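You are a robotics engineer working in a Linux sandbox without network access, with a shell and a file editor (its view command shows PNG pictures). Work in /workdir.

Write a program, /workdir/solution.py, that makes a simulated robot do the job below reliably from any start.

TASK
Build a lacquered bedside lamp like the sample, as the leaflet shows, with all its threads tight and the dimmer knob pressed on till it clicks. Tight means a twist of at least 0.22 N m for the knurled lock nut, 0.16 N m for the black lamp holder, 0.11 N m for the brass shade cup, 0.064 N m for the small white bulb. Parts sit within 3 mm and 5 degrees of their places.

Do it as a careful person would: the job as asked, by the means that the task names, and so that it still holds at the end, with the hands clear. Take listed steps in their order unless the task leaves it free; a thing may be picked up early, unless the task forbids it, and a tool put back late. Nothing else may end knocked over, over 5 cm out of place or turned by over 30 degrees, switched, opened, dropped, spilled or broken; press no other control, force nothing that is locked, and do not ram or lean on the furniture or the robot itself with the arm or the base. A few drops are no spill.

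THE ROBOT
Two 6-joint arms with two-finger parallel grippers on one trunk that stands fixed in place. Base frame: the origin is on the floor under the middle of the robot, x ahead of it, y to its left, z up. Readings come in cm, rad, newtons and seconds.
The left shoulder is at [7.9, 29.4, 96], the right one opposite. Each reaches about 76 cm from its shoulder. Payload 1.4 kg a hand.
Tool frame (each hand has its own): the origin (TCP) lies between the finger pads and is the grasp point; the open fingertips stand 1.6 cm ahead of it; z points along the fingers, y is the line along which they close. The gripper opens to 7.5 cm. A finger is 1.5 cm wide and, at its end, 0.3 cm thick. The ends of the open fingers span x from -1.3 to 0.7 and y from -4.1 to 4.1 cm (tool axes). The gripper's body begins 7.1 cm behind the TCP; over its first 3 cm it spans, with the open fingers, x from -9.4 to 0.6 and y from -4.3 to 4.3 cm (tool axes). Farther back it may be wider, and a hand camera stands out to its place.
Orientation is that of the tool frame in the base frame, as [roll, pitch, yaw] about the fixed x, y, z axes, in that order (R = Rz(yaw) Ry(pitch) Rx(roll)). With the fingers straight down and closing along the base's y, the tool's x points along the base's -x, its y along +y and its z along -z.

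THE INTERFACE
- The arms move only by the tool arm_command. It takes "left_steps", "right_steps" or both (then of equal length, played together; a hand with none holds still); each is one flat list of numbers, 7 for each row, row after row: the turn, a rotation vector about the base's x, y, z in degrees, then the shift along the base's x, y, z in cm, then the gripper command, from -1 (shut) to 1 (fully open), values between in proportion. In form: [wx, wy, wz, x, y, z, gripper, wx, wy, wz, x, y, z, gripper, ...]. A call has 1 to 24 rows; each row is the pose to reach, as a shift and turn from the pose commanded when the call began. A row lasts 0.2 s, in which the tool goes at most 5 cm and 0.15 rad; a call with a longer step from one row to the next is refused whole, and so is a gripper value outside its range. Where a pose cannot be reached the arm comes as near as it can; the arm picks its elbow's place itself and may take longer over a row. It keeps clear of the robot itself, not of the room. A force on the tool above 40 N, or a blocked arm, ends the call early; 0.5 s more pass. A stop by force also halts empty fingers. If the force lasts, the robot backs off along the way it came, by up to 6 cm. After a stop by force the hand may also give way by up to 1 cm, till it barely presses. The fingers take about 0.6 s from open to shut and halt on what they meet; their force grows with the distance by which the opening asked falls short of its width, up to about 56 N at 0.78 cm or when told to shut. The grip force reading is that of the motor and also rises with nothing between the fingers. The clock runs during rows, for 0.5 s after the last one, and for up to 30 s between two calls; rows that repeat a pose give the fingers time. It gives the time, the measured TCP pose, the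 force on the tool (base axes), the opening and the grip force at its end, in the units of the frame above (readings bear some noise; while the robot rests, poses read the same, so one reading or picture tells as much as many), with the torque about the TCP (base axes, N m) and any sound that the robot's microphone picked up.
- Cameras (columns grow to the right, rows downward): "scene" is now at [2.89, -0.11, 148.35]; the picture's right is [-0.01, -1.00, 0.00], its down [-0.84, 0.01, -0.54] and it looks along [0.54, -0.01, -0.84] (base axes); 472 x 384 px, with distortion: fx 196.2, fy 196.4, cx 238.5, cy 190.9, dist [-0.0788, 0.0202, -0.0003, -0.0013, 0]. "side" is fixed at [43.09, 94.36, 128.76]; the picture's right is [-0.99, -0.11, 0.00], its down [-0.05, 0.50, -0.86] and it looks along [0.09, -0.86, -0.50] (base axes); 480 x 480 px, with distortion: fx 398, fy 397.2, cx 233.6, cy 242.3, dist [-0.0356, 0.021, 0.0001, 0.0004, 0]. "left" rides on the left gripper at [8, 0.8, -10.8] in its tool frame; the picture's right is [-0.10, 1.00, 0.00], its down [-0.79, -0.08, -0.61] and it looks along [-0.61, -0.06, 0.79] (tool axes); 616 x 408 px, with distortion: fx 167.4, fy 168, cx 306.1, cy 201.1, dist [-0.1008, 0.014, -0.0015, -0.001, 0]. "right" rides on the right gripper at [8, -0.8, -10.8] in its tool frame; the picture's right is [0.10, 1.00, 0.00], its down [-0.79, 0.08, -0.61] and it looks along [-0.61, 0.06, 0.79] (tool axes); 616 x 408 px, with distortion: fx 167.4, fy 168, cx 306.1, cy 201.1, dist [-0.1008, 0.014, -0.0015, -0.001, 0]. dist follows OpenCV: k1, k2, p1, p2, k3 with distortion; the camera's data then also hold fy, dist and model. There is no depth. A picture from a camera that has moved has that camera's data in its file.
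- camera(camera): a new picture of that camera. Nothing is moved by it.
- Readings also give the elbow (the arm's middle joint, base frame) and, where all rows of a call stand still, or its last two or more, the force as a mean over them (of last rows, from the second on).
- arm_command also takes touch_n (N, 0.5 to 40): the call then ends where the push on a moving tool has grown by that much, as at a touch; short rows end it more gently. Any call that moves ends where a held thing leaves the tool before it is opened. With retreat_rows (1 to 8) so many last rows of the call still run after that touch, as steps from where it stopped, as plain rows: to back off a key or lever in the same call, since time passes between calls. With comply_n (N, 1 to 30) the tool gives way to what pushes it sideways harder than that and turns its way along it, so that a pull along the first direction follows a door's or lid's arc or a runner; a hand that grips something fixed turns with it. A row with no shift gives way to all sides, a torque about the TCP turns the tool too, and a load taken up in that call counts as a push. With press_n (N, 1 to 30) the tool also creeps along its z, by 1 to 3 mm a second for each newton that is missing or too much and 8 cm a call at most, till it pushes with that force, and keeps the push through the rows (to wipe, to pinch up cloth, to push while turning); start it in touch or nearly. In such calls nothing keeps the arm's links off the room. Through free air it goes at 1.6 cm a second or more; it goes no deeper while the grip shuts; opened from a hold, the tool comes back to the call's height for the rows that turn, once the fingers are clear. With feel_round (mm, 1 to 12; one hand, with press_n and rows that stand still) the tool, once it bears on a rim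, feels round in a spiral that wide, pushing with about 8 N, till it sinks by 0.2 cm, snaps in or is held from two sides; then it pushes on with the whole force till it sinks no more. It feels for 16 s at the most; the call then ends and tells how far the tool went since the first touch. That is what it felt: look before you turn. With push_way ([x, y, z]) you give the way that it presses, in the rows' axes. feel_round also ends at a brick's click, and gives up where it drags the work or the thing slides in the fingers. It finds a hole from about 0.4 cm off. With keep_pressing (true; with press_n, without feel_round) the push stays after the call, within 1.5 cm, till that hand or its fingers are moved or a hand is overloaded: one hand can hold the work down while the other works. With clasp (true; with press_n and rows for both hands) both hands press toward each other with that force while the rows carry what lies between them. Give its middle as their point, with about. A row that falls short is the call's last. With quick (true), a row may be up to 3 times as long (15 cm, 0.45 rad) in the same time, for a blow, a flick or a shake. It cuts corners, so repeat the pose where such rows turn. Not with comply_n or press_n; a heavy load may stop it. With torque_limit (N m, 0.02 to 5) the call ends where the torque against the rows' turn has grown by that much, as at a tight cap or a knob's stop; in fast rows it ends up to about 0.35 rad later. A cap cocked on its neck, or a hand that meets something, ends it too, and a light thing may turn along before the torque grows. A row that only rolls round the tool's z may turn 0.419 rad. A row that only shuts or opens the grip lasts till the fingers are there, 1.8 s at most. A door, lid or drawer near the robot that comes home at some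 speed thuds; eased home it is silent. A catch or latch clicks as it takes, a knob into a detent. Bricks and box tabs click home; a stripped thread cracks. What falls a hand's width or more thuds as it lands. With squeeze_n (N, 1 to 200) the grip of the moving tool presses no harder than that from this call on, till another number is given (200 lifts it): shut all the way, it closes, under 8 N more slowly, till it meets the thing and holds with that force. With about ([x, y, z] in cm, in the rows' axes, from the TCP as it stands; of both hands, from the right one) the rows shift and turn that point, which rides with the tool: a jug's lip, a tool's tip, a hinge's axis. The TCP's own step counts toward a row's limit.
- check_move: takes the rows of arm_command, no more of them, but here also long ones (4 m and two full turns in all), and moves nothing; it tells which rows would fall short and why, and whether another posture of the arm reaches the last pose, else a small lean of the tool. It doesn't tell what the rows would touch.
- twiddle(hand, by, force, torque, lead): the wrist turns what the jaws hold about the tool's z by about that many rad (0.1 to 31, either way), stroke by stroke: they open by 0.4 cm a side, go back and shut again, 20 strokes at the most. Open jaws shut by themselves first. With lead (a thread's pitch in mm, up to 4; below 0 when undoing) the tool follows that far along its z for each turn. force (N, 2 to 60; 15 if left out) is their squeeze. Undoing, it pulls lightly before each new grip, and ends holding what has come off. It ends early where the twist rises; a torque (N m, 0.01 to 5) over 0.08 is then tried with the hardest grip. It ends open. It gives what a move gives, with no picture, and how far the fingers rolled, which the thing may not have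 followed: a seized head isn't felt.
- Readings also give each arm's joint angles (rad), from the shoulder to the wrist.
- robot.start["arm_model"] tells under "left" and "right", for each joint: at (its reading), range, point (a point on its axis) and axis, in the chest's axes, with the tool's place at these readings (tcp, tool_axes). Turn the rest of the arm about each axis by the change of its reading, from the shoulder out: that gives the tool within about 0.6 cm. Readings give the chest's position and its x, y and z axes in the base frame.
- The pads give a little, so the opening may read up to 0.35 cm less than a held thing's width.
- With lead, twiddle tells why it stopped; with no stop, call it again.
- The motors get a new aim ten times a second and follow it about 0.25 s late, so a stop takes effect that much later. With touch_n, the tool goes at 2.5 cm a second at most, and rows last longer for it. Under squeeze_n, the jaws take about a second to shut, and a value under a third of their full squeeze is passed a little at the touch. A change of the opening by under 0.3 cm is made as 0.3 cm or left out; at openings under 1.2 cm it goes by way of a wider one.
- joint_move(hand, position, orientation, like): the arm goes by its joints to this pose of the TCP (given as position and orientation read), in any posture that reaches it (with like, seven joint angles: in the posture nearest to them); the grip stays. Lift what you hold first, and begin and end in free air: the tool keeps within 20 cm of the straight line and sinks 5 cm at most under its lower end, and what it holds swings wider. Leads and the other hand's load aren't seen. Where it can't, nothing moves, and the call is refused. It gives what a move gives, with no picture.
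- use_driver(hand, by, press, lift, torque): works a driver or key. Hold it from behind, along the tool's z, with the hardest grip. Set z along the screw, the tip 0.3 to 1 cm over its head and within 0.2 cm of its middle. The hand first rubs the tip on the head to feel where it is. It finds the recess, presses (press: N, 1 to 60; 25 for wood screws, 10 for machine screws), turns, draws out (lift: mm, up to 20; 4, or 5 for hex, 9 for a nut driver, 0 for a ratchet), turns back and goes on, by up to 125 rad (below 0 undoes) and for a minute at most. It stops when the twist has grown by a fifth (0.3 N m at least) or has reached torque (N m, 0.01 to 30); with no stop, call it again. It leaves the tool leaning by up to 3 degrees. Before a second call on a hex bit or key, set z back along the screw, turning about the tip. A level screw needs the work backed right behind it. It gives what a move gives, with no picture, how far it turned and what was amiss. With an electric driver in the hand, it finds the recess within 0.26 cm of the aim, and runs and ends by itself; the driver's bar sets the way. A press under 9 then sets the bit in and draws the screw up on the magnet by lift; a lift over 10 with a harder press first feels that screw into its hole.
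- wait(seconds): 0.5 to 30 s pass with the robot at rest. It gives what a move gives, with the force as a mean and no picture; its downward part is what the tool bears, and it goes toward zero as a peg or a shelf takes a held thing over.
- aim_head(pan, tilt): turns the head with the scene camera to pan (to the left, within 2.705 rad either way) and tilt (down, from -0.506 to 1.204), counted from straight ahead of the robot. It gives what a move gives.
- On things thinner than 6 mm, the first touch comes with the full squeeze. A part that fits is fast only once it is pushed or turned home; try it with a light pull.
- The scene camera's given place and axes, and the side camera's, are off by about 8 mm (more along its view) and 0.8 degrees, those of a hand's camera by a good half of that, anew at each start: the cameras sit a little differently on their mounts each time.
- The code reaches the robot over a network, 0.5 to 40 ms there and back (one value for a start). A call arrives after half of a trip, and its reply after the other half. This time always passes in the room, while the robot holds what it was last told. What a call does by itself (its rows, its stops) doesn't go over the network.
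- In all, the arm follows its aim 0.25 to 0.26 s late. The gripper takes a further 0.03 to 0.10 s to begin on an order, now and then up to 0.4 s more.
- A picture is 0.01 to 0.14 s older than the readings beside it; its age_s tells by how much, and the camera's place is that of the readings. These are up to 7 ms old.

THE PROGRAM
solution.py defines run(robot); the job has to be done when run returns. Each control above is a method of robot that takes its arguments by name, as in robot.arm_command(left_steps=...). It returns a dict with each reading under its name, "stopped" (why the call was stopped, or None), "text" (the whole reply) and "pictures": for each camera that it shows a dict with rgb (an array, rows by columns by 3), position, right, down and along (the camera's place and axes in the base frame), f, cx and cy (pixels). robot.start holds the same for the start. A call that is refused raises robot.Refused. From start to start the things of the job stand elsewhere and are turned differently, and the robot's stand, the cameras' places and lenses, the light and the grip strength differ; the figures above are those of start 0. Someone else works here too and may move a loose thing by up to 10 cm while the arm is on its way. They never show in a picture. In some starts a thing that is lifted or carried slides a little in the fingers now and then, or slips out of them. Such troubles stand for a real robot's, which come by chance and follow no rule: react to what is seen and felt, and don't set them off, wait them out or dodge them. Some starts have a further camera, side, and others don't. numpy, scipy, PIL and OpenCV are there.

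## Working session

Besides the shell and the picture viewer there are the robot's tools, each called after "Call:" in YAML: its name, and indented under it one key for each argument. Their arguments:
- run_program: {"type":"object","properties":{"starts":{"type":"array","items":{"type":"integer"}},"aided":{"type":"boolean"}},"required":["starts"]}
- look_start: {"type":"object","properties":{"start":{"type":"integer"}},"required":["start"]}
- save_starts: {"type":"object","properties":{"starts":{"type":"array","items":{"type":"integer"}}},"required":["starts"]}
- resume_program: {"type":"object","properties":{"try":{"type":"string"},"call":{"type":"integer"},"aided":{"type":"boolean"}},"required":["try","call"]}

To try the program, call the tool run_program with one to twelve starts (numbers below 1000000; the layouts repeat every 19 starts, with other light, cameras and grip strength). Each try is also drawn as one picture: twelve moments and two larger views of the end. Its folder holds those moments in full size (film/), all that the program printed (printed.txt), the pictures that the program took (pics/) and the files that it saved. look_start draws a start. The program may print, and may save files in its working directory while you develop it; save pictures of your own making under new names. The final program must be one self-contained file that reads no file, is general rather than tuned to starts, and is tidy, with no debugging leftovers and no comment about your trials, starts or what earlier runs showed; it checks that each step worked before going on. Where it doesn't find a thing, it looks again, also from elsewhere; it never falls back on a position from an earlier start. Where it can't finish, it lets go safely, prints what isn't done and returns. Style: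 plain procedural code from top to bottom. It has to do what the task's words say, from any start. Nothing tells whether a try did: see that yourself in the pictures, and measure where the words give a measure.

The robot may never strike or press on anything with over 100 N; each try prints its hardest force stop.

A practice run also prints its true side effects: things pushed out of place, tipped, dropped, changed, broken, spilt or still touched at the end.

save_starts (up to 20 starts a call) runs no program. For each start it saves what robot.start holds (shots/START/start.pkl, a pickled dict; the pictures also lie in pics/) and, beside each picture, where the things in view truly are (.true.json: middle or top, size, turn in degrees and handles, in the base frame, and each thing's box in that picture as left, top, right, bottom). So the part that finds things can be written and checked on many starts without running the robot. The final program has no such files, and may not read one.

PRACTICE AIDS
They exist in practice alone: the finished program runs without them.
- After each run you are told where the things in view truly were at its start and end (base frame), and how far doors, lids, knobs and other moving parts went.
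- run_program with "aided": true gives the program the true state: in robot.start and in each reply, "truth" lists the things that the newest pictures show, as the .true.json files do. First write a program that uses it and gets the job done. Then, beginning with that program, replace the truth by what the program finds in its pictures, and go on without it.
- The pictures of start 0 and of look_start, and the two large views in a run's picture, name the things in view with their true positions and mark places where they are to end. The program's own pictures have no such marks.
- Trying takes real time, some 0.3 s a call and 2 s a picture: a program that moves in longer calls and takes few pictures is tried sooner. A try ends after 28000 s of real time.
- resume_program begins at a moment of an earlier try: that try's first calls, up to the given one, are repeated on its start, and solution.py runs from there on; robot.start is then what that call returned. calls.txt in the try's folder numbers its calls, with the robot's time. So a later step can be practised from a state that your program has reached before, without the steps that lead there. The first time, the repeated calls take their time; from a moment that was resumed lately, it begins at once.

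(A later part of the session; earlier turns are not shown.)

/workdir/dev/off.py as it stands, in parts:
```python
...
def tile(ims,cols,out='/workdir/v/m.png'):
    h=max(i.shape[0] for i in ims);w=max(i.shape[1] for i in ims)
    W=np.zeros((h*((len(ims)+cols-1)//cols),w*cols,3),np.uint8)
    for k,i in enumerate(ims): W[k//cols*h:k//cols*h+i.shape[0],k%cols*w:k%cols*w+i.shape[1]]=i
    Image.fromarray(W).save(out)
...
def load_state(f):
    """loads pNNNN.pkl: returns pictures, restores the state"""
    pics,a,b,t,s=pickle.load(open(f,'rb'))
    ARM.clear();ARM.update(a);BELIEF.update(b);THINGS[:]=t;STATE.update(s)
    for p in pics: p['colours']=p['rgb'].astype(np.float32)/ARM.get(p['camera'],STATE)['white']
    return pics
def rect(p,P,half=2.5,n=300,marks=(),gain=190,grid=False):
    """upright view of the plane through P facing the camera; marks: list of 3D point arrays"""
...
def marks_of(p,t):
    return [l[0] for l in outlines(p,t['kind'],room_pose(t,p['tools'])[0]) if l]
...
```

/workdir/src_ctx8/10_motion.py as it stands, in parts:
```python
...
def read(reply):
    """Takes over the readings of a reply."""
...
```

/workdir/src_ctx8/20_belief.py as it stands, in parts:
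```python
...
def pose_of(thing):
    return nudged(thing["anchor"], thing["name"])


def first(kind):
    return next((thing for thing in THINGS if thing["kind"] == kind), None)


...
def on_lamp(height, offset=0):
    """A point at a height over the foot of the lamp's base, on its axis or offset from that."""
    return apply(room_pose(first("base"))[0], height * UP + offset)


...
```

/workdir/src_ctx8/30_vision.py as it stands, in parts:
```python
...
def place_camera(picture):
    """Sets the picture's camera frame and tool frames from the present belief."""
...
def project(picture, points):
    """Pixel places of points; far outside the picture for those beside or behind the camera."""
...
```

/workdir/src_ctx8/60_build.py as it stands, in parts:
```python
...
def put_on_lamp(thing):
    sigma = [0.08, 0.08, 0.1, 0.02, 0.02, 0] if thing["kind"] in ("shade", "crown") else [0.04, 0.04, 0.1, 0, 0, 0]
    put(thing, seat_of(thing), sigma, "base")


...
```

```bash
cd /workdir && cat src/60_build.py
```

```text
# ---------------------------------------------------------------- putting on

# For the parts that do not just slip over the rod: the height of the rim that they go over or into, and how deep they are then in.
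RIMS = {"nut": (ROD_TOP, 0.35), "holder": (ROD_TOP, 0.25), "cup": (HOLDER_TOP, 0.35), "bulb": (HOLDER_TOP, 0.35),
        "shade": (21.4, 0.4), "crown": (28.2, 0.4), "knob": (3.15, 0.2)}
# For the threaded parts: their turns and pitch, the twist that makes them tight, and the squeeze for tightening them.
THREADS = {"nut": (6, 0.15, 0.22, 45), "holder": (3, 0.15, 0.16, 45), "cup": (4, 0.15, 0.11, 22), "bulb": (4, 0.2, 0.064, 22)}


def rim_of(thing):
    """The middle of the rim that a thing goes over or into."""
    if thing["kind"] == "knob":
        return pin_top()
    if thing["kind"] == "crown":
        return apply(room_pose(first("shade"))[0], (RIMS["crown"][0] - first("shade")["level"]) * UP)
    return on_lamp(RIMS.get(thing["kind"], [ROD_TOP])[0])


def seat_of(thing):
    """The frame on the lamp's base in which a thing rests; a threaded one as far down as it has been turned."""
    turns, pitch = THREADS.get(thing["kind"], (0, 0))[:2]
    place = pose_of(first("pin"))[:2, 3] if thing["kind"] == "knob" else (0, 0)
    return frame([*place, thing["level"] + pitch * max(0, turns - thing.get("turned", 0) / 360)])


def put_on_lamp(thing):
    sigma = [0.08, 0.08, 0.1, 0.02, 0.02, 0] if thing["kind"] in ("shade", "crown") else [0.04, 0.04, 0.1, 0, 0, 0]
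    put(thing, seat_of(thing), sigma, "base")


def is_seated(thing):
    if thing["on"] != "base":
        return False
    error = np.linalg.inv(seat_of(thing)) @ pose_of(thing)
    return np.linalg.norm(error[:3, 3]) < 0.7 and error[2, 2] > np.cos(0.12)


def carry_over(hand, thing):
    """Carries the held thing to a little over where it goes on."""
    thing.update(carried=True, turned=0)
    above = approach_pose(hand, thing, pose_of(thing))
    if thing["kind"] == "knob":
        travel(hand, posture_for(hand, above @ frame([0, 0, -4])))
        glide(hand, above)
    else:
        travel(hand, posture_for(hand, above))


def line_up(hand, thing, offset):
    """Brings the held thing upright to just above its rim, by the pictures of both hands."""
    base = first("base")
    for _ in range(5):
        pose, goal = room_pose(thing)[0], rim_of(thing) + 0.7 * UP
        if np.linalg.norm(goal - pose[:3, 3]) > 0.9 or pose[2, 2] < np.cos(0.035):
            glide(hand, upright_pose(pose_of(thing), goal, hand_heading(hand)))
        watch(other(hand), rim_of(thing))
        relax(hand)
        loosen(thing["name"], [0.05, 0.03, 0.05, 0, 0.003, 0])
        loosen(base["name"], [0.03, 0.03, 0, 0, 0, 0])
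        pictures = look(HANDS, [(thing, SLIDE), (base, SHIFT)])
        pose, goal = room_pose(thing)[0], rim_of(thing) + 0.7 * UP + offset
        miss = np.linalg.norm((goal - pose[:3, 3])[:2])
        log("  over", *[p["match"].get(t["name"]) for p in pictures for t in (thing, base)], value(thing["name"]), on_lamp(0)[:2], miss, pose[:2, 2])  #D
        log("   absent", [shows_colour([p], thing["kind"], room_pose(base)[0] @ seat_of(thing)) for p in pictures], level=2)  #D
        if fit_of(pictures, base) < 0.3:
            raise Trouble("the lamp is not where it was")
        if pose[2, 2] < 0:
            raise Trouble(f"the {thing['kind']} is upside down")
        if pose[2, 2] > np.cos(0.045) and settle(hand, pose_of(thing)[:3, 3], goal, 0.05, 0.35) and miss < 0.4:
            return


def set_over(hand, thing):
    """Lines the held thing up and lowers it till its foot is well under the rim; tries round about if it is held up."""
    depth = RIMS.get(thing["kind"], (ROD_TOP, 0.33))[1]
    for attempt in range(9):
        line_up(hand, thing, 0.09 * np.sqrt(attempt) * level_way(137.5 * attempt))
        sink(hand, (room_pose(thing)[0][:3, 3] - rim_of(thing))[2] + depth + 0.5)
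        for size in (0.8, 1.0, None):
            sunk = rim_of(thing) - room_pose(thing)[0][:3, 3]
            log("  sunk", sunk, (ARM[hand]["command"] - ARM[hand]["motor"])[1] * 1000, probe(thing))  #D
            if sunk[2] > depth * (1 - 0.05 * attempt) and np.hypot(*sunk[:2]) < 0.6:
                return
            if size:
                wiggle(hand, size)
        sink(hand, -0.7 - sunk[2])
    raise Trouble(f"the {thing['kind']} does not go into its place")


def lower(hand, thing, height):
    """Takes the held thing down to a height on the lamp, if it is still above that, and sets it upright again."""
    foot = room_pose(thing)[0][:3, 3]
    foot[2] = min(foot[2], on_lamp(height)[2])
    glide(hand, upright_pose(pose_of(thing), foot, hand_heading(hand)), 0.35)


def bring_to_rest(hand, thing):
    """Lowers the held thing, with next to no force, till it rests on its seat."""
    height = seat_of(thing)[2, 3]
    if room_pose(thing)[0][2, 3] > on_lamp(height + 0.5)[2]:
        lower(hand, thing, height + 0.35)
    for _ in range(3):
        sink(hand, np.clip(room_pose(thing)[0][2, 3] - on_lamp(height - 0.4)[2], 0.3, 1.0))
        log("  rest", on_lamp(height) - room_pose(thing)[0][:3, 3], room_pose(thing)[0][:2, 2], (ARM[hand]["command"] - ARM[hand]["motor"])[1] * 1000, probe(thing))  #D
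        if room_pose(thing)[0][2, 3] < on_lamp(height + 0.12)[2]:
            return


def set_on(thing):
    """Sets a part into the rim under it, or slips it down the rod as far as the hand can go."""
    hand = fetch(thing)
    carry_over(hand, thing)
    set_over(hand, thing)
    if thing["kind"] in RIMS:
        bring_to_rest(hand, thing)
    else:
        tool = tool_now(hand)
        lower(hand, thing, max(thing["level"] + 0.15, ROD_TOP + 1.5 - 7.1 / max(-tool[2, 2], 0.6), ROD_TOP + 8.5 - body_height(tool)))
    set_jaws(hand, GRIPS[thing["kind"]][0] + 1.4)
    put_on_lamp(thing)
    back_off(hand)


def check_seated(thing):
    """Looks whether a part that has been let go on the lamp is there, and the shade or the crown whether it stands straight."""
    watch(other(STATE["busy"]), rim_of(thing))
    loosen(first("base")["name"], [0.05, 0.05, 0, 0, 0, 0])
    pictures = look(HANDS, [(thing, TOPPLE)] * (thing["kind"] in RIMS))
    shares = [shows_colour([picture], thing["kind"], room_pose(thing)[0]) for picture in pictures]
    log("  placed", thing["name"], [p["match"].get(thing["name"]) for p in pictures], shares, value(thing["name"]), on_lamp(0)[:2], true(thing["kind"].split()[-1]) if DEV.get("probe") else "")  #D
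    if max(shares) < 0.3:
        lose(thing)
        raise Trouble(f"the {thing['kind']} is not to be seen on the lamp")
    if not is_seated(thing):
        raise Trouble(f"the {thing['kind']} sits crooked")


# ---------------------------------------------------------------- threads

# Parts are turned by swinging the hand round the lamp, up to 54 degrees either way. It takes hold on their flats, 36 degrees apart.
SWING, FLAT = 54, 36


def ramp(angle, pace):
    """The angles, row by row, of a turn that starts and ends gently."""
    count = int(abs(angle) / pace) + 3
    speeds = np.minimum(np.minimum(np.arange(1, count + 1) / 2, np.arange(count, 0, -1) / 3), 1)
    return angle * np.cumsum(speeds) / speeds.sum()


def turning_pose(hand, thing, angle):
    """The tool frame for turning a thing on the lamp, at an angle from the shoulder's bearing."""
    return grip_pose(thing, 68, shoulder_bearing(hand, on_lamp(0)) + angle)


def stand_by(hand):
    """Brings a hand to where it sees the lamp's base and is out of the way of the other one's strokes."""
    heading = -75 * side_of(hand)
    travel(hand, posture_for(hand, hand_pose(on_lamp(21) - 24 * level_way(heading), 15, heading)))
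    relax(hand)
    look([hand])


def follow_lamp(hand):
    """Looks with a hand that stands by whether the lamp has shifted."""
    loosen(first("base")["name"], [0.1, 0.1, 0, 0, 0, 0])
    return look([hand], [(first("base"), SHIFT)])


def swing_open(hand, thing, angles):
    """Takes the open hand round a thing on the lamp through those angles."""
    ARM[hand]["grip"] = grip_for(GRIPS[thing["kind"]][0] + 2)
    trace(hand, [frame(STATE["miss"]) @ turning_pose(hand, thing, angle) for angle in angles])


def swing_back(hand, thing, angle):
    """Swings the open hand to where a stroke begins, and learns by how much it misses that place."""
    now = hand_heading(hand) - shoulder_bearing(hand, on_lamp(0))
    swing_open(hand, thing, now + ramp(angle - now, 7.8))
    STATE["miss"] = np.clip(STATE["miss"] + 0.6 * (turning_pose(hand, thing, angle) - tool_now(hand))[:3, 3], -0.4, 0.4)
    picture, = follow_lamp(other(hand))
    log("    lamp", picture["match"].get(first("base")["name"]), on_lamp(0)[:2], STATE["miss"], level=2)  #D


def turn_by(hand, start, angles):
    """Turns the shut hand clockwise from a frame, about the lamp's axis, which then lies just between the jaws."""
    axis = apply(start, apply(np.linalg.inv(start), on_lamp(0) + (start[2, 3] - TABLE) * UP) * [1, 0, 1])
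    trace(hand, [turn_about(axis, -np.radians(angle) * UP) @ start for angle in angles])


def note_turn(thing, angle):
    thing["turned"] += angle
    thing["anchor"] = seat_of(thing)


def twist_on_lamp(hand):
    """The torque about the lamp's axis that the arm's motors give, joint friction included."""
    reply = STATE["reply"]
    return reply[hand + "_wrist_torque"][2] + np.cross(tool_now(hand)[:3, 3] - on_lamp(0), reply[hand + "_force"])[2] / 100


def try_pull(hand, thing, held):
    """Pulls lightly at a thing on the lamp. If it has not taken its thread, it comes away and is then held in that frame."""
    height = tool_now(hand)[2, 3]
    sink(hand, -1.7)
    log("  pulled", tool_now(hand)[2, 3] - height, probe(thing))  #D
    if tool_now(hand)[2, 3] - height > 0.6:
        put(thing, held, [0.1, 0.05, 0.1, 0.005, 0.02, 0.005], hand)
        lift(hand, thing)
    else:
        relax(hand)


def start_thread(hand, thing):
    """Sets the held thing on its thread and gives it a first turn."""
    carry_over(hand, thing)
    set_over(hand, thing)
    bring_to_rest(hand, thing)
    stand_by(other(hand))
    held = pose_of(thing)
    put_on_lamp(thing)
    note_turn(thing, FLAT)
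    turn_by(hand, raised(tool_now(hand), -0.5), ramp(FLAT, 3))
    try_pull(hand, thing, held)


def take_again(thing):
    """Takes hold of a threaded thing that is on the lamp already and pulls at it. Gives the hand."""
    hand = min(HANDS, key=lambda each: abs(shoulder_bearing(each, on_lamp(0))) + whim(15))
    STATE["busy"], ARM[hand]["grip"] = hand, grip_for(GRIPS[thing["kind"]][0] + 2)
    stand_by(other(hand))
    travel(hand, posture_for(hand, turning_pose(hand, thing, 0) @ frame([0, 0, -6])))
    follow_lamp(hand)
    glide(hand, turning_pose(hand, thing, 0))
    settle(hand, np.zeros(3), turning_pose(hand, thing, 0)[:3, 3], 0.2, 0.15)
    take_hold(hand, thing, 25)
    try_pull(hand, thing, held_frame(thing, tool_now(hand)))
    return hand


def run_down(hand, thing):
    """Screws a thing down in long strokes, with a light grip, to a little short of its seat."""
    twists = []
    while (left := 360 * THREADS[thing["kind"]][0] - FLAT - thing["turned"]) > 10:
        begin = SWING - (SWING + thing["turned"]) % FLAT
        angle = min(left, begin + SWING)
        swing_back(hand, thing, begin)
        take_hold(hand, thing, 12)
        note_turn(thing, angle)
        turn_by(hand, tool_now(hand), ramp(angle, 7.8))
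        twists.append(twist_on_lamp(hand))
        log("   stroke", STATE["reply"]["t"], thing["turned"], on_lamp(0)[:2], ARM[hand]["width"], twists[-1], np.array(STATE["reply"][hand + "_force"]), probe(thing))  #D
        if twists[-1] > np.median(twists) + 0.15:
            return


def free_twist(hand, thing):
    """The twist that the arm's own friction takes as it turns by two flats, as a polynomial of the angle turned."""
    angles, twists = np.arange(8, 2 * FLAT + 1, 8), []
    swing_back(hand, thing, FLAT)
    for angle in angles:
        swing_open(hand, thing, [FLAT - angle + 4, FLAT - angle])
        twists.append(twist_on_lamp(hand))
    log("   free", np.array(twists))  #D
    return np.polyfit(angles, twists, 2)


def tighten(hand, thing):
    """Turns a thing on in small steps till the twist is amply enough, or has been enough over a long turn."""
    need, squeeze = THREADS[thing["kind"]][2:]
    friction, firm_turn = free_twist(hand, thing), 0
    for _ in range(10):
        swing_back(hand, thing, FLAT)
        take_hold(hand, thing, squeeze)
        start, angle, twists = tool_now(hand), 0, [0, 0]
        while angle < 2 * FLAT - 1:
            step = 8 if twists[-1] < 0.05 else 3 if twists[-1] < need + 0.03 else 1 if twists[-1] < need + 0.12 else 0.3
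            step = min(step, 2 * FLAT - angle, 3 if firm_turn else 8)
            turn_by(hand, start, [angle + step / 2, angle + step])
            note_turn(thing, step)
            angle += step
            twists.append(twist_on_lamp(hand) - np.polyval(friction, angle))
            firm_turn += step * (min(twists[-2:]) > need + 0.06)
            if min(twists[-2:]) > need + 0.12 or firm_turn > 15:
                log("   tight", thing["name"], thing["turned"], angle, firm_turn, np.array(twists[2:]), probe(thing), level=0)  #D
                return
        log("   window", thing["turned"], np.array(twists[2:]), probe(thing))  #D
    raise Trouble(f"the {thing['kind']} does not get tight")


def screw_on(thing):
    hand = take_again(thing) if thing["on"] == "base" else fetch(thing)
    for _ in range(4):
        if thing["on"] == hand:
            start_thread(hand, thing)
    if thing["on"] == hand:
        raise Trouble(f"the {thing['kind']} does not take its thread")
    STATE["miss"] = np.zeros(3)
    set_jaws(hand, GRIPS[thing["kind"]][0] + 2)
    glide(hand, turning_pose(hand, thing, hand_heading(hand) - shoulder_bearing(hand, on_lamp(0))))
    run_down(hand, thing)
    tighten(hand, thing)
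    note_turn(thing, 360)
    set_jaws(hand, GRIPS[thing["kind"]][0] + 2)
    back_off(hand)
    follow_lamp(other(hand))


# ---------------------------------------------------------------- the knob

STIFFNESS = np.array([80, 80, 80, 10, 10, 10])


def look_for_pin():
    """Finds the knob's pin on the base from several sides."""
    pictures, front = [], on_lamp(2.5, np.array([-4.7, 0, 0]))
    THINGS[:] = [thing for thing in THINGS if thing["kind"] != "pin"]
    forget_wobbles()
    for hand in HANDS:
        STATE["busy"], ARM[hand]["grip"] = hand, 1.0
        for back, rise, tilt, swing in np.array([(7, 7, 35, 0), (7, 3, 42, 15)]) + whim([1, 1, 3, 15]):
            heading = shoulder_bearing(hand, front) + swing * side_of(hand)
            goal = posture_for(hand, hand_pose(front - back * level_way(heading) + rise * UP, tilt, heading))
            if is_clear(hand, goal, 1.0):
                travel(hand, goal)
                pictures.append(photograph(hand))
    adjust(pictures)
    pose = find_pin(pictures)
    keep_pictures(pictures[-1:], pictures)  #D
    if pose is None:
        raise Trouble("the knob's pin is not to be seen")
    THINGS.append(dict(name="pin", kind="pin", level=0))
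    put(first("pin"), pose, [0.05, 0.1, 0.03, 0, 0, 0], "base")


def has_clicked():
    return "snap" in STATE["heard"] or "click" in STATE["heard"]


def press_home(hand):
    """Presses down with the fingertips, harder and harder, till something clicks."""
    start = ARM[hand]["motor"]
    tool, axes, points = chain(hand, start)
    push = 0.12 * level_way(hand_heading(hand)) - UP
    per_newton = np.cross(axes, apply(tool, [0.5, 0, 1.3]) - points) @ push / 100 / STIFFNESS
    with contextlib.suppress(Trouble):
        for force in range(4, 35, 3):
            send(hand, [start + share * per_newton for share in (force - 1.5, force, force)])
            log("   press", force, STATE["reply"][hand + "_force"], apply(tool_now(hand), [0.7, 0, 1.6]) - pin_top(), ARM[hand]["width"], STATE["heard"])  #D
            if has_clicked():
                break
        send(hand, [start + share * per_newton for share in np.linspace(force, 0, 5)])


def fit_knob(knob):
    """Sets the knob on its pin and presses it home."""
    if first("pin") is None or knob["anchor"] is None or off_axis(room_pose(knob)[0]) > 7:
        look_for_pin()
    hand = fetch(knob)
    carry_over(hand, knob)
    STATE["heard"] = ""
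    set_over(hand, knob)
    bring_to_rest(hand, knob)
    put_on_lamp(knob)
    for _ in range(3):
        take_hold(hand, knob, 55)
        press_home(hand)
        set_jaws(hand, GRIPS["knob"][0] + 1.4)
        if has_clicked():
            back_off(hand)
            return
        glide(hand, raised(grip_pose(knob, 50, hand_heading(hand)), 0.3))
    lose(knob)
    raise Trouble("the knob does not click")


# ---------------------------------------------------------------- the job

def free_hand(hand):
    """Sets down what a hand holds, or else opens it and takes it a little away."""
    thing = held_thing(hand)
    if thing:
        set_jaws(hand, 0)
        if grips(hand, thing):
            lift(hand, thing)
            set_down(hand, thing)
            return
        lose(thing)
    set_jaws(hand, max(ARM[hand]["width"] + 2, 4))
    with contextlib.suppress(Trouble):
        back_off(hand)


def recover(thing):
    """Frees the working hand and looks where everything is. A part that was lost on its way may have slid into its place."""
    free_hand(STATE["busy"])
    survey()
    if thing.get("carried") and thing["on"] == "table" and (thing["anchor"] is None or off_axis(pose_of(thing)) < 1):
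        put_on_lamp(thing)


def find_everything():
    """Looks over the table till all things are found, three times at most."""
    for retries in range(3):
        STATE["retries"] = retries
        reset_belief()
        survey()
        log("missing", [thing["kind"] for thing in THINGS if thing["anchor"] is None], level=0)  #D
        if all(thing["anchor"] is not None for thing in THINGS):
            return
    if first("base")["anchor"] is None:
        raise Trouble("the lamp's base is not to be seen")


def build_in(thing):
    """Puts a part on the lamp and checks it; tries again where something goes wrong."""
    for retries in range(8):
        STATE["retries"] = retries
        try:
            if retries:
                recover(thing)
            if thing["kind"] in THREADS:
                screw_on(thing)
            elif thing["kind"] == "knob":
                fit_knob(thing)
            else:
                if not is_seated(thing):
                    set_on(thing)
                check_seated(thing)
            return
        except Trouble as trouble:
            print(f"Trouble with the {thing['kind']}: {trouble}")
            log("TROUBLE", thing["name"], STATE["reply"]["t"], trouble, level=2)  #D
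    raise Trouble(f"the {thing['kind']} could not be put on")


def run(robot):
    set_up_arms(robot)
    done = 0
    try:
        find_everything()
        for thing in THINGS[:len(PARTS)]:
            build_in(thing)
            checkpoint(thing["name"])  #D
            done += 1
        print("The lamp is built.")
    except Trouble as trouble:
        print(f"Stopped: {trouble}. Not done: {', '.join(kind for kind, _ in PARTS[done:])}.")
        with contextlib.suppress(Trouble):
            free_hand(STATE["busy"])
    for hand in HANDS:
        with contextlib.suppress(Trouble):
            park(hand)
```

```bash
cd /workdir; cat dev/m5.py; cat dev/off.py; cat dev/show.sh
```

```text
full_run = run
def run(robot):
    robot = wrap(robot); DEV['save'] = True; DEV['level'] = 0; DEV['probe'] = bool(robot.start.get('truth'))
    try: full_run(robot)
    finally:
        log('end', STATE['reply']['t'], 'real', round(time.time() - DEV['t0']), level=0); dump()
"""offline harness: loads src/*.py, replays pictures of a logged run"""
import sys, glob, pickle, json, time
sys.path.insert(0,'/workdir/dev')
for f in sorted(glob.glob('/workdir/src/*.py')): exec(compile(open(f).read(),f,'exec'),globals())
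from camlib import truth
from PIL import Image
np.set_printoptions(precision=3,suppress=True,linewidth=220)
class Fake:
    pass
def survey_pictures(s):
    L=pickle.load(open(glob.glob(f'/workdir/runs/00[89]_start{s}')[0]+'/log.pkl','rb'))
    r=Fake(); r.start=L['start']; ARM.clear(); THINGS.clear(); STATE.clear(); STATE['calibrated']=False
    set_up_arms(r); reset_belief(); pics=[]
    for name,kw,rep in L['log']:
        if name=='camera': pics.append(develop(rep['pictures'][kw['camera']],kw['camera']))
        else: read(rep)
    return pics
def tile(ims,cols,out='/workdir/v/m.png'):
    h=max(i.shape[0] for i in ims);w=max(i.shape[1] for i in ims)
    W=np.zeros((h*((len(ims)+cols-1)//cols),w*cols,3),np.uint8)
    for k,i in enumerate(ims): W[k//cols*h:k//cols*h+i.shape[0],k%cols*w:k%cols*w+i.shape[1]]=i
    Image.fromarray(W).save(out)
COL=dict(red=(255,0,0),yellow=(255,255,0),green=(0,255,0),blue=(0,0,255),black=(255,0,255),white=(0,255,255))
def kind_of(n):
    for k in KINDS:
        if k in n and not (k=='shade' and 'amber' not in n): return k
def check(s):
    P=[];Q=[];bad=[]
    for T in truth(s):
        k=kind_of(T['name']);c=np.array(T['centre'][:2])
        cand=[apply(pose_of(t),[0,0,2.8*(k=='bulb')])[:2] for t in placed_things() if t['kind']==k]
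        d=[np.linalg.norm(p-c) for p in cand]
        if not d or min(d)>3: bad.append(k);continue
        P.append(cand[np.argmin(d)]);Q.append(c)
    P=np.array(P);Q=np.array(Q);A=np.c_[np.tile(np.eye(2),(len(P),1)),((P-P.mean(0))[:,::-1]*[-1,1]).ravel(),(P-P.mean(0)).ravel()]
    x=np.linalg.lstsq(A,(Q-P).ravel(),rcond=None)[0];e=(Q-P).ravel()-A@x
    return bad+[t['kind'] for t in THINGS if t['anchor'] is None],x,np.abs(e).max().round(2),e.std().round(3)
def draw(p,scale=1):
    im=cv2.resize((p['colours']*190).clip(0,255).astype(np.uint8),None,fx=scale,fy=scale,interpolation=cv2.INTER_CUBIC)
    ls=[l for t in placed_things() for l in outlines(p,t['kind'],room_pose(t,p["tools"])[0])]
    if p['camera'] in HANDS: ls+=[outline(p,apply(p['tools'][p['camera']][0],f)) for f in fingers(p[p['camera']]['width'])]
    for l in ls:
        if l:
            for u in l[1]: cv2.circle(im,tuple(((u+.5)*scale-.5).round().astype(int).tolist()),int(scale>2),(0,255,255),-1)
    return im[::-1,::-1] if p['camera'] in HANDS else im
def load_state(f):
    """loads pNNNN.pkl: returns pictures, restores the state"""
    pics,a,b,t,s=pickle.load(open(f,'rb'))
    ARM.clear();ARM.update(a);BELIEF.update(b);THINGS[:]=t;STATE.update(s)
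    for p in pics: p['colours']=p['rgb'].astype(np.float32)/ARM.get(p['camera'],STATE)['white']
    return pics
def rect(p,P,half=2.5,n=300,marks=(),gain=190,grid=False):
    """upright view of the plane through P facing the camera; marks: list of 3D point arrays"""
    C=p['pose'][:3,3];d=P-C;D=np.linalg.norm(d);d=d/D
    r=np.cross(d,[0,0,1]);r/=np.linalg.norm(r);u=np.cross(d,r)
    g=np.linspace(-half,half,n);X,Y=np.meshgrid(g,g)
    uv=project(p,P+X[...,None]*r+Y[...,None]*u).astype(np.float32)
    im=(cv2.remap(p['colours'],uv[...,0],uv[...,1],cv2.INTER_CUBIC)*gain).clip(0,255).astype(np.uint8)
    for M in marks:
        M=np.atleast_2d(M);V=(M-C)*(D/((M-C)@d))[:,None]+C-P
        for x,y in zip(V@r,V@u): cv2.circle(im,(int(round((x/half+1)*(n-1)/2)),int(round((y/half+1)*(n-1)/2))),1,(0,255,255),-1)
    return im
def marks_of(p,t):
    return [l[0] for l in outlines(p,t['kind'],room_pose(t,p['tools'])[0]) if l]
def log(*a,level=1): print(*a)
#!/bin/bash
# show.sh RUN [from] [to]
grep -v "settle\|via\|  watch\|\['stops so far: [0-9]*'\]$" /workdir/runs/$1/full.txt | awk -v a=${2:-0} -v b=${3:-99999} '$1>=a && $1<=b' | sed 's/np.float64//g; s/\(\.[0-9][0-9]\)[0-9]\{3,\}/\1/g' | cut -c1-${W:-200}
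```

```bash
cd /workdir && cat dev/dbg.py; ls runs/024_start18 | head -20; ls runs/024_start18 | wc -l; grep -n -i "crown" runs/024_start18/full.txt | cut -c1-260 | head -60
```

```text
import pickle, time, glob, os
np.set_printoptions(precision=2, suppress=True, linewidth=220)
LOG = []
DEV = dict(calls=0, level=1, shots=0, t0=time.time(), full=open('full.txt', 'w'))
def log(*a, level=1):
    a = [tuple(round(float(y), 2) if isinstance(y, (float, np.floating)) else y for y in x) if isinstance(x, tuple) else round(float(x), 2) if isinstance(x, (float, np.floating)) else x for x in a]
    print(DEV['calls'], *a, file=DEV['full'], flush=True)
    if level <= DEV['level']: print(*a)
def wrap(robot):
    class W:
        start = robot.start
        Refused = robot.Refused
        def __getattr__(self, name):
            def f(**kw):
                r = getattr(robot, name)(**kw)
                DEV['calls'] += 1
                if r.get('truth'): DEV['truth'] = r['truth']
                LOG.append((DEV['calls'], name, kw, {k: v for k, v in r.items() if k not in ('pictures', 'text')}, {h: ARM[h]['command'] for h in ARM}))
                extra = [l for l in r['text'].split('\n') if l and not l.startswith(('left_', 'right_', 'chest', 'head', 't:', 'taken', 'stops so far', 'left joints', 'right joints'))]
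                if extra: log('   >>', DEV['calls'], name, extra)
                return r
            return f
    return W()
def overlay(p, scale=2):
    im = cv2.resize((p['colours']*190).clip(0,255).astype(np.uint8), None, fx=scale, fy=scale, interpolation=cv2.INTER_CUBIC)
    ls = [l for t in placed_things() for l in outlines(p, t['kind'], room_pose(t, p['tools'])[0])]
    if p['camera'] in HANDS: ls += [outline(p, apply(p['tools'][p['camera']][0], f)) for f in fingers(p[p['camera']]['width'])]
    for l in ls:
        if l:
            for u in l[1]: cv2.circle(im, tuple(((u+.5)*scale-.5).round().astype(int).tolist()), int(scale>2), (0,255,255), -1)
    return im[::-1, ::-1] if p['camera'] in HANDS else im
def keep_pictures(shown, pictures=None):
    pictures = pictures or shown
    for p in shown:
        cv2.imwrite(f"o{DEV['calls']:04d}{p['camera'][0]}.jpg", overlay(p)[:, :, ::-1], [cv2.IMWRITE_JPEG_QUALITY, 90])
    if DEV.get('save'):
        pickle.dump(([{k: v for k, v in p.items() if k not in ('colours', 'known', 'gaps')} for p in pictures], ARM, BELIEF, THINGS, {k: v for k, v in STATE.items() if k not in ('robot', 'sites', 'first pictures', 'fits')}), open(f"p{DEV['calls']:04d}.pkl", 'wb'))
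def checkpoint(tag):
    log('== checkpoint', tag, 'call', DEV['calls'], 't', STATE['reply']['t'], 'real', round(time.time() - DEV['t0']))
    pickle.dump((ARM, BELIEF, THINGS, {k: v for k, v in STATE.items() if k not in ('robot', 'sites', 'first pictures', 'fits')}), open(f"ck{DEV['calls']}.pkl", 'wb'))
def restore(robot, run, call):
    a, b, t, s = pickle.load(open(f'/workdir/runs/{run}/ck{call}.pkl', 'rb'))
    ARM.update(a); BELIEF.update(b); THINGS[:] = t; STATE.update(s); STATE['robot'] = robot; DEV['calls'] = call
def dump():
    pickle.dump(LOG, open('log.pkl', 'wb'))
def true(word):
    T = DEV.get('truth') or []
    T = T['things'] if isinstance(T, dict) else T
    return [{k: v for k, v in t.items() if k not in ('name', 'box', 'size')} for t in T if word in t['name']]
HALF={'nut':0.43,'holder':1.7,'cup':0.7,'bulb':2.8,'shade':3.9,'crown':1.05,'knob':0.55}
def probe(thing):
    if not DEV.get('probe') or thing['kind'] not in RIMS: return ''
    STATE['robot'].camera(camera='scene')
    return [(t['centre'], t['yaw'], t['tilt']) for t in true('amber' if thing['kind']=='shade' else thing['kind'].split()[-1])]
calls.txt
ck1031.pkl
ck1062.pkl
ck126.pkl
ck156.pkl
ck180.pkl
ck216.pkl
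ck240.pkl
ck268.pkl
ck297.pkl
ck325.pkl
ck350.pkl
ck543.pkl
ck675.pkl
ck88.pkl
ck888.pkl
film
film.png
full.txt
log.pkl
432
661:1062   pick crown 15 right 52 -0.0 7.3 0.55 [32.75 -9.68 74.  ] [ 0. -0.  1.]
663:1065     follow crown 15 0.39 0.4 [ 0.   -0.    1.    0.01 -0.    0.  ]
665:1067     follow crown 15 0.38 0.38 [-0.    0.    1.   -0.03 -0.04  0.  ]
675:1079     follow crown 15 0.12 0.24 [-0.11  0.    0.99 -0.05 -0.    0.03]
687:1094     follow crown 15 0.18 0.45 [ 0.12  0.12  0.99 -0.32 -0.19  0.17]
688:1094   MOVED crown 15 0.18 0.45 [-0.32 -0.19  0.17] [0.11 0.13 0.99]
689:1094   placed crown 15 [None, (np.float64(0.6389090445058406), 20)] [np.float64(0.0), np.float64(0.6666666666666666)] [ 0.    0.    0.02 -0.02  0.    0.  ] [49.47 11.2 ] [{'centre': [50.0, 10.9, 102.5], 'yaw': 77.0, 'tilt': 0, 'foot_top_z': [101.5, 103.6]}
690:1094 TROUBLE crown 15 1865.3 the crown sits crooked
692:1124   pick crown 15 right 54 6.04 7.3 2.23 [ 49.16  11.09 101.55] [0.1  0.12 0.99]
694:1127     follow crown 15 0.41 0.31 [ 0.  0.  1.  0. -0. -0.]
696:1129     follow crown 15 0.13 0.12 [ 0.    0.    1.    0.01 -0.09 -0.01]
705:1142     follow crown 15 0.2 0.28 [ 0.13 -0.    0.99  0.77  0.    0.08]
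706:1142   MOVED crown 15 0.2 0.28 [0.56 0.53 0.06] [0.11 0.1  0.99]
711:1146     follow crown 15 0.28 0.28 [-0.03 -0.    1.   -0.18 -0.   -0.03]
723:1159     follow crown 15 0.29 0.32 [-0.03 -0.    1.    0.    0.    0.03]
734:1171     follow crown 15 0.29 0.3 [-0.05 -0.    1.   -0.02  0.    0.04]
749:1187     follow crown 15 0.17 0.15 [ 0.09 -0.    1.    0.82  0.    0.14]
760:1199     follow crown 15 0.19 0.21 [ 0.07 -0.    1.    0.37  0.    0.04]
768:1204     follow crown 15 0.29 0.3 [-0.04 -0.    1.    0.1   0.    0.04]
777:1214     follow crown 15 0.2 0.2 [ 0.03 -0.    1.    0.19  0.    0.01]
797:1239     follow crown 15 0.23 0.28 [ 0.04  0.05  1.    0.11  0.13 -0.08]
798:1239   placed crown 15 [None, (np.float64(0.5768085486336558), 17)] [np.float64(0.0), np.float64(0.28125)] [ 0.02 -0.01 -0.04  0.    0.   -0.  ] [49.49 11.23] [{'centre': [50.2, 11.0, 102.5], 'yaw': 79.0, 'tilt': 0, 'foot_top_z': [101.5, 103.6]}]
799:1239 TROUBLE crown 15 2057.8 the crown is not to be seen on the lamp
803:1271   fallen crown 15 0.15 (array([84.83, 13.29, 74.  ]), array([0., 0., 1.]))
805:1275     follow crown 15 0.21 0.16 [-0.12 -0.08  0.99  0.17 -0.1  -0.2 ]
806:1275   placed crown 15 [None, (np.float64(0.716715722782842), 18)] [0.0, np.float64(0.21875)] [-0.  0.  0.  0.  0.  0.] [49.46 11.22] [{'centre': [50.2, 11.0, 102.5], 'yaw': 79.0, 'tilt': 0, 'foot_top_z': [101.5, 103.6]}]
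807:1275 TROUBLE crown 15 2127.1 the crown is not to be seen on the lamp
810:1305   fallen crown 15 0.0 (array([ 15., -51.,  74.]), array([0., 0., 1.]))
812:1309     follow crown 15 0.17 0.22 [-0.02 -0.08  1.    0.21 -0.02  0.  ]
813:1309   placed crown 15 [None, (np.float64(0.7036408699396532), 18)] [0.0, np.float64(0.125)] [ 0.02 -0.01  0.03 -0.   -0.    0.  ] [49.44 11.24] [{'centre': [50.2, 11.0, 102.5], 'yaw': 79.0, 'tilt': 0, 'foot_top_z': [101.5, 103.6]}]
814:1309 TROUBLE crown 15 2187.3 the crown is not to be seen on the lamp
817:1338   fallen crown 15 0.06 (array([72.69,  1.91, 74.  ]), array([0., 0., 1.]))
819:1342     follow crown 15 0.14 0.16 [ 0.02 -0.09  1.    0.17 -0.05 -0.02]
820:1342   placed crown 15 [None, (np.float64(0.715081615168457), 18)] [np.float64(0.0), np.float64(0.125)] [-0.    0.    0.02  0.    0.    0.  ] [49.44 11.22] [{'centre': [50.2, 11.0, 102.5], 'yaw': 79.0, 'tilt': 0, 'foot_top_z': [101.5, 103.6]}]
821:1342 TROUBLE crown 15 2245.9 the crown is not to be seen on the lamp
824:1371   fallen crown 15 0.0 (array([ 15., -49.,  74.]), array([0., 0., 1.]))
826:1375     follow crown 15 0.18 0.17 [ 0.04  0.06  1.    0.1  -0.01  0.06]
827:1375   placed crown 15 [None, (np.float64(0.5890805814600376), 18)] [0.0, np.float64(0.23958333333333334)] [-0.    0.   -0.01 -0.    0.    0.  ] [49.46 11.23] [{'centre': [50.2, 11.0, 102.5], 'yaw': 79.0, 'tilt': 0, 'foot_top_z': [101.5, 103.6]}]
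828:1375 TROUBLE crown 15 2303.3 the crown is not to be seen on the lamp
831:1404   fallen crown 15 0.14 (array([84.86, 13.08, 74.  ]), array([0., 0., 1.]))
833:1408     follow crown 15 0.2 0.13 [-0.14 -0.09  0.99  0.11 -0.03 -0.11]
834:1408   placed crown 15 [None, (np.float64(0.7197735763237427), 18)] [np.float64(0.0), np.float64(0.19791666666666666)] [ 0.01 -0.01  0.01 -0.   -0.    0.  ] [49.46 11.24] [{'centre': [50.2, 11.0, 102.5], 'yaw': 79.0, 'tilt': 0, 'foot_top_z': [101.5, 103.6]
835:1408 TROUBLE crown 15 2361.8 the crown is not to be seen on the lamp
838:1438   fallen crown 15 0.08 (array([50.75,  7.93, 77.03]), array([0.83, 0.51, 0.22]))
840:1442     follow crown 15 0.18 0.17 [ 0.04 -0.2   0.98  0.25 -0.08 -0.04]
841:1442   placed crown 15 [None, (np.float64(0.5016402268223492), 18)] [0.0, np.float64(0.2604166666666667)] [-0.01  0.01  0.03  0.    0.    0.  ] [49.47 11.23] [{'centre': [50.2, 11.0, 102.5], 'yaw': 79.0, 'tilt': 0, 'foot_top_z': [101.5, 103.6]}]
842:1442 TROUBLE crown 15 2424.2 the crown is not to be seen on the lamp
```

```bash
cd /workdir && cat > dev/t_crown.py <<'EOF'
exec(open('/workdir/dev/off.py').read())
import re
ims=[]
for s in (13,14,15,16,17,18,5):
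    d=f'/workdir/runs/024_start{s}'
    ls=[l for l in open(d+'/full.txt') if 'placed crown' in l]
    if not ls: continue
    c=int(ls[0].split()[0])
    fs=sorted(glob.glob(d+'/p*.pkl')); f=[x for x in fs if int(x[-8:-4])<=c][-1]
    pics=load_state(f)
    t=first('crown')
    for p in pics:
        place_camera(p)
        P=on_lamp(28)
        ims.append(rect(p,P,6,260,[m for th in (t,first('shade')) if th['anchor'] is not None for m in marks_of(p,th)]))
        print(s,p['camera'],p['pose'][:3,3]-P, project(p,P))
tile(ims,6)
EOF
python3 dev/t_crown.py
```

```text
13 left [-18.172  17.986  -2.095] [312.468 250.926]
13 right [-14.923 -11.955   6.766] [307.131 147.46 ]
14 left [-16.817   7.825   6.782] [308.445 156.39 ]
14 right [ -9.877 -21.697  -0.328] [297.288 238.477]
15 left [-15.391   7.536   7.685] [303.793 147.091]
15 right [-13.292 -21.342  -0.473] [297.825 239.02 ]
16 left [-14.073  18.527  -0.874] [308.953 246.442]
16 right [-13.913 -11.142   7.464] [303.777 145.691]
17 left [-12.873  21.116  -0.113] [310.264 242.031]
17 right [-16.004  -9.307   7.029] [304.579 160.05 ]
18 left [-17.714  14.972  -1.127] [312.126 247.069]
18 right [-12.733 -13.469   5.822] [308.654 151.463]
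5 left [-15.192  20.134  -2.299] [314.693 253.618]
5 right [-15.372  -8.96    7.514] [299.549 150.74 ]
```

View /workdir/v/m.png

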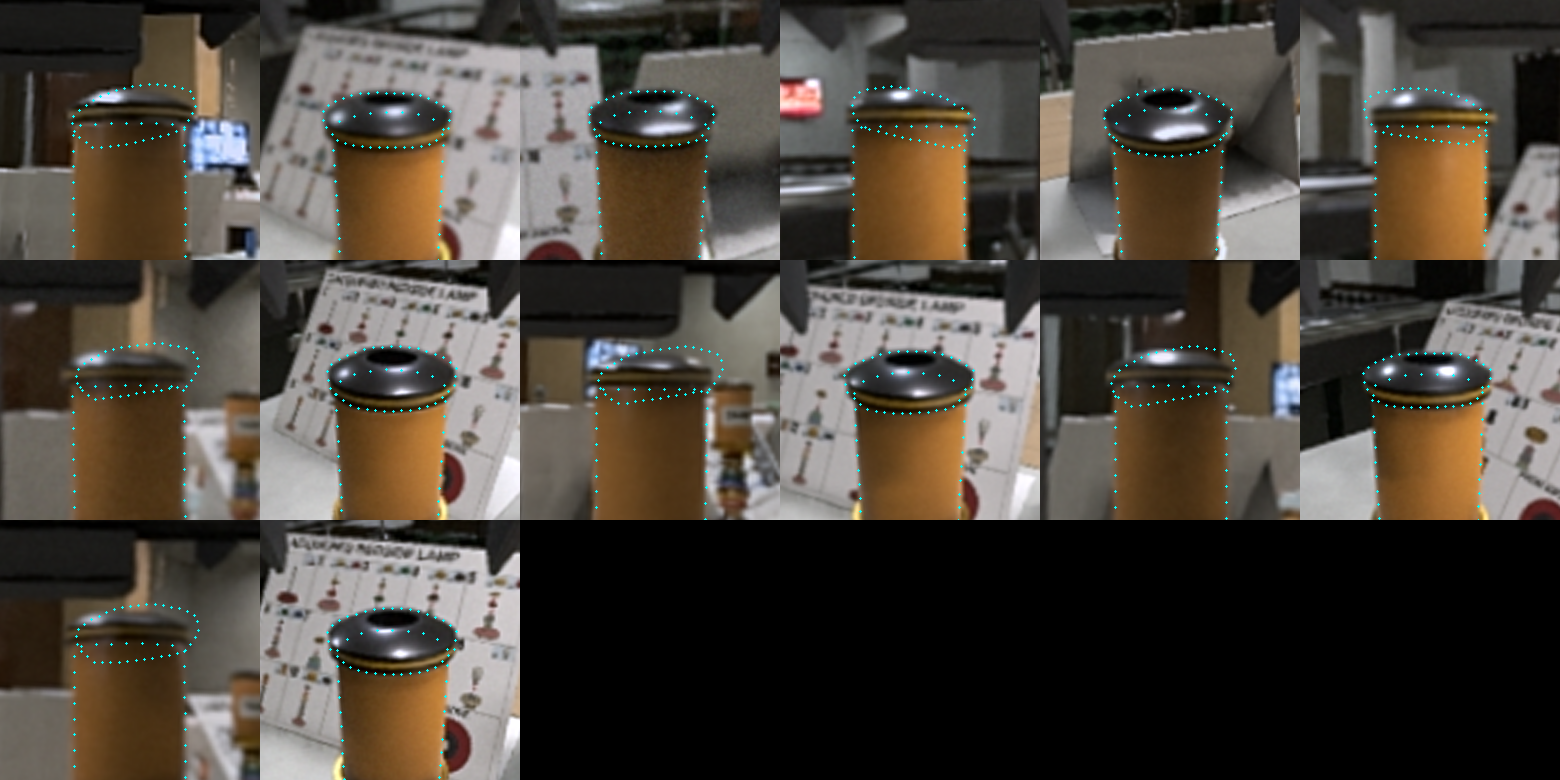

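```bash
cd /workdir && cat > dev/t_crown.py <<'EOF'
exec(open('/workdir/dev/off.py').read())
import re
ims=[]
for s in (14,15,17,18):
    d=f'/workdir/runs/024_start{s}'
    ls=[l for l in open(d+'/full.txt') if 'placed crown' in l]
    if not ls: continue
    c=int(ls[0].split()[0])
    fs=sorted(glob.glob(d+'/p*.pkl')); f=[x for x in fs if int(x[-8:-4])<=c][-1]
    pics=load_state(f)
    t=first('crown'); put_on_lamp(t)
    for p in pics:
        place_camera(p)
        P=on_lamp(28)
        q=dict(p); q['colours']=p['colours']*(0.6+0.4*p['free'][...,None]).astype(np.float32)
        ims.append(rect(q,P,4,390,[m for th in (t,first('shade')) if th['anchor'] is not None for m in marks_of(p,th)],gain=260))
    print(pose_of(first('shade'))[:3,2:].T)
tile(ims,4)
EOF
python3 dev/t_crown.py
```

```text
[[-0.005 -0.003  1.   ]
 [-0.051 -0.025 20.417]]
[[ 0.009  0.     1.   ]
 [-0.     0.032 20.378]]
[[-0.005 -0.003  1.   ]
 [-0.031 -0.016 20.306]]
[[-0.01   0.     1.   ]
 [-0.047  0.028 20.355]]
```

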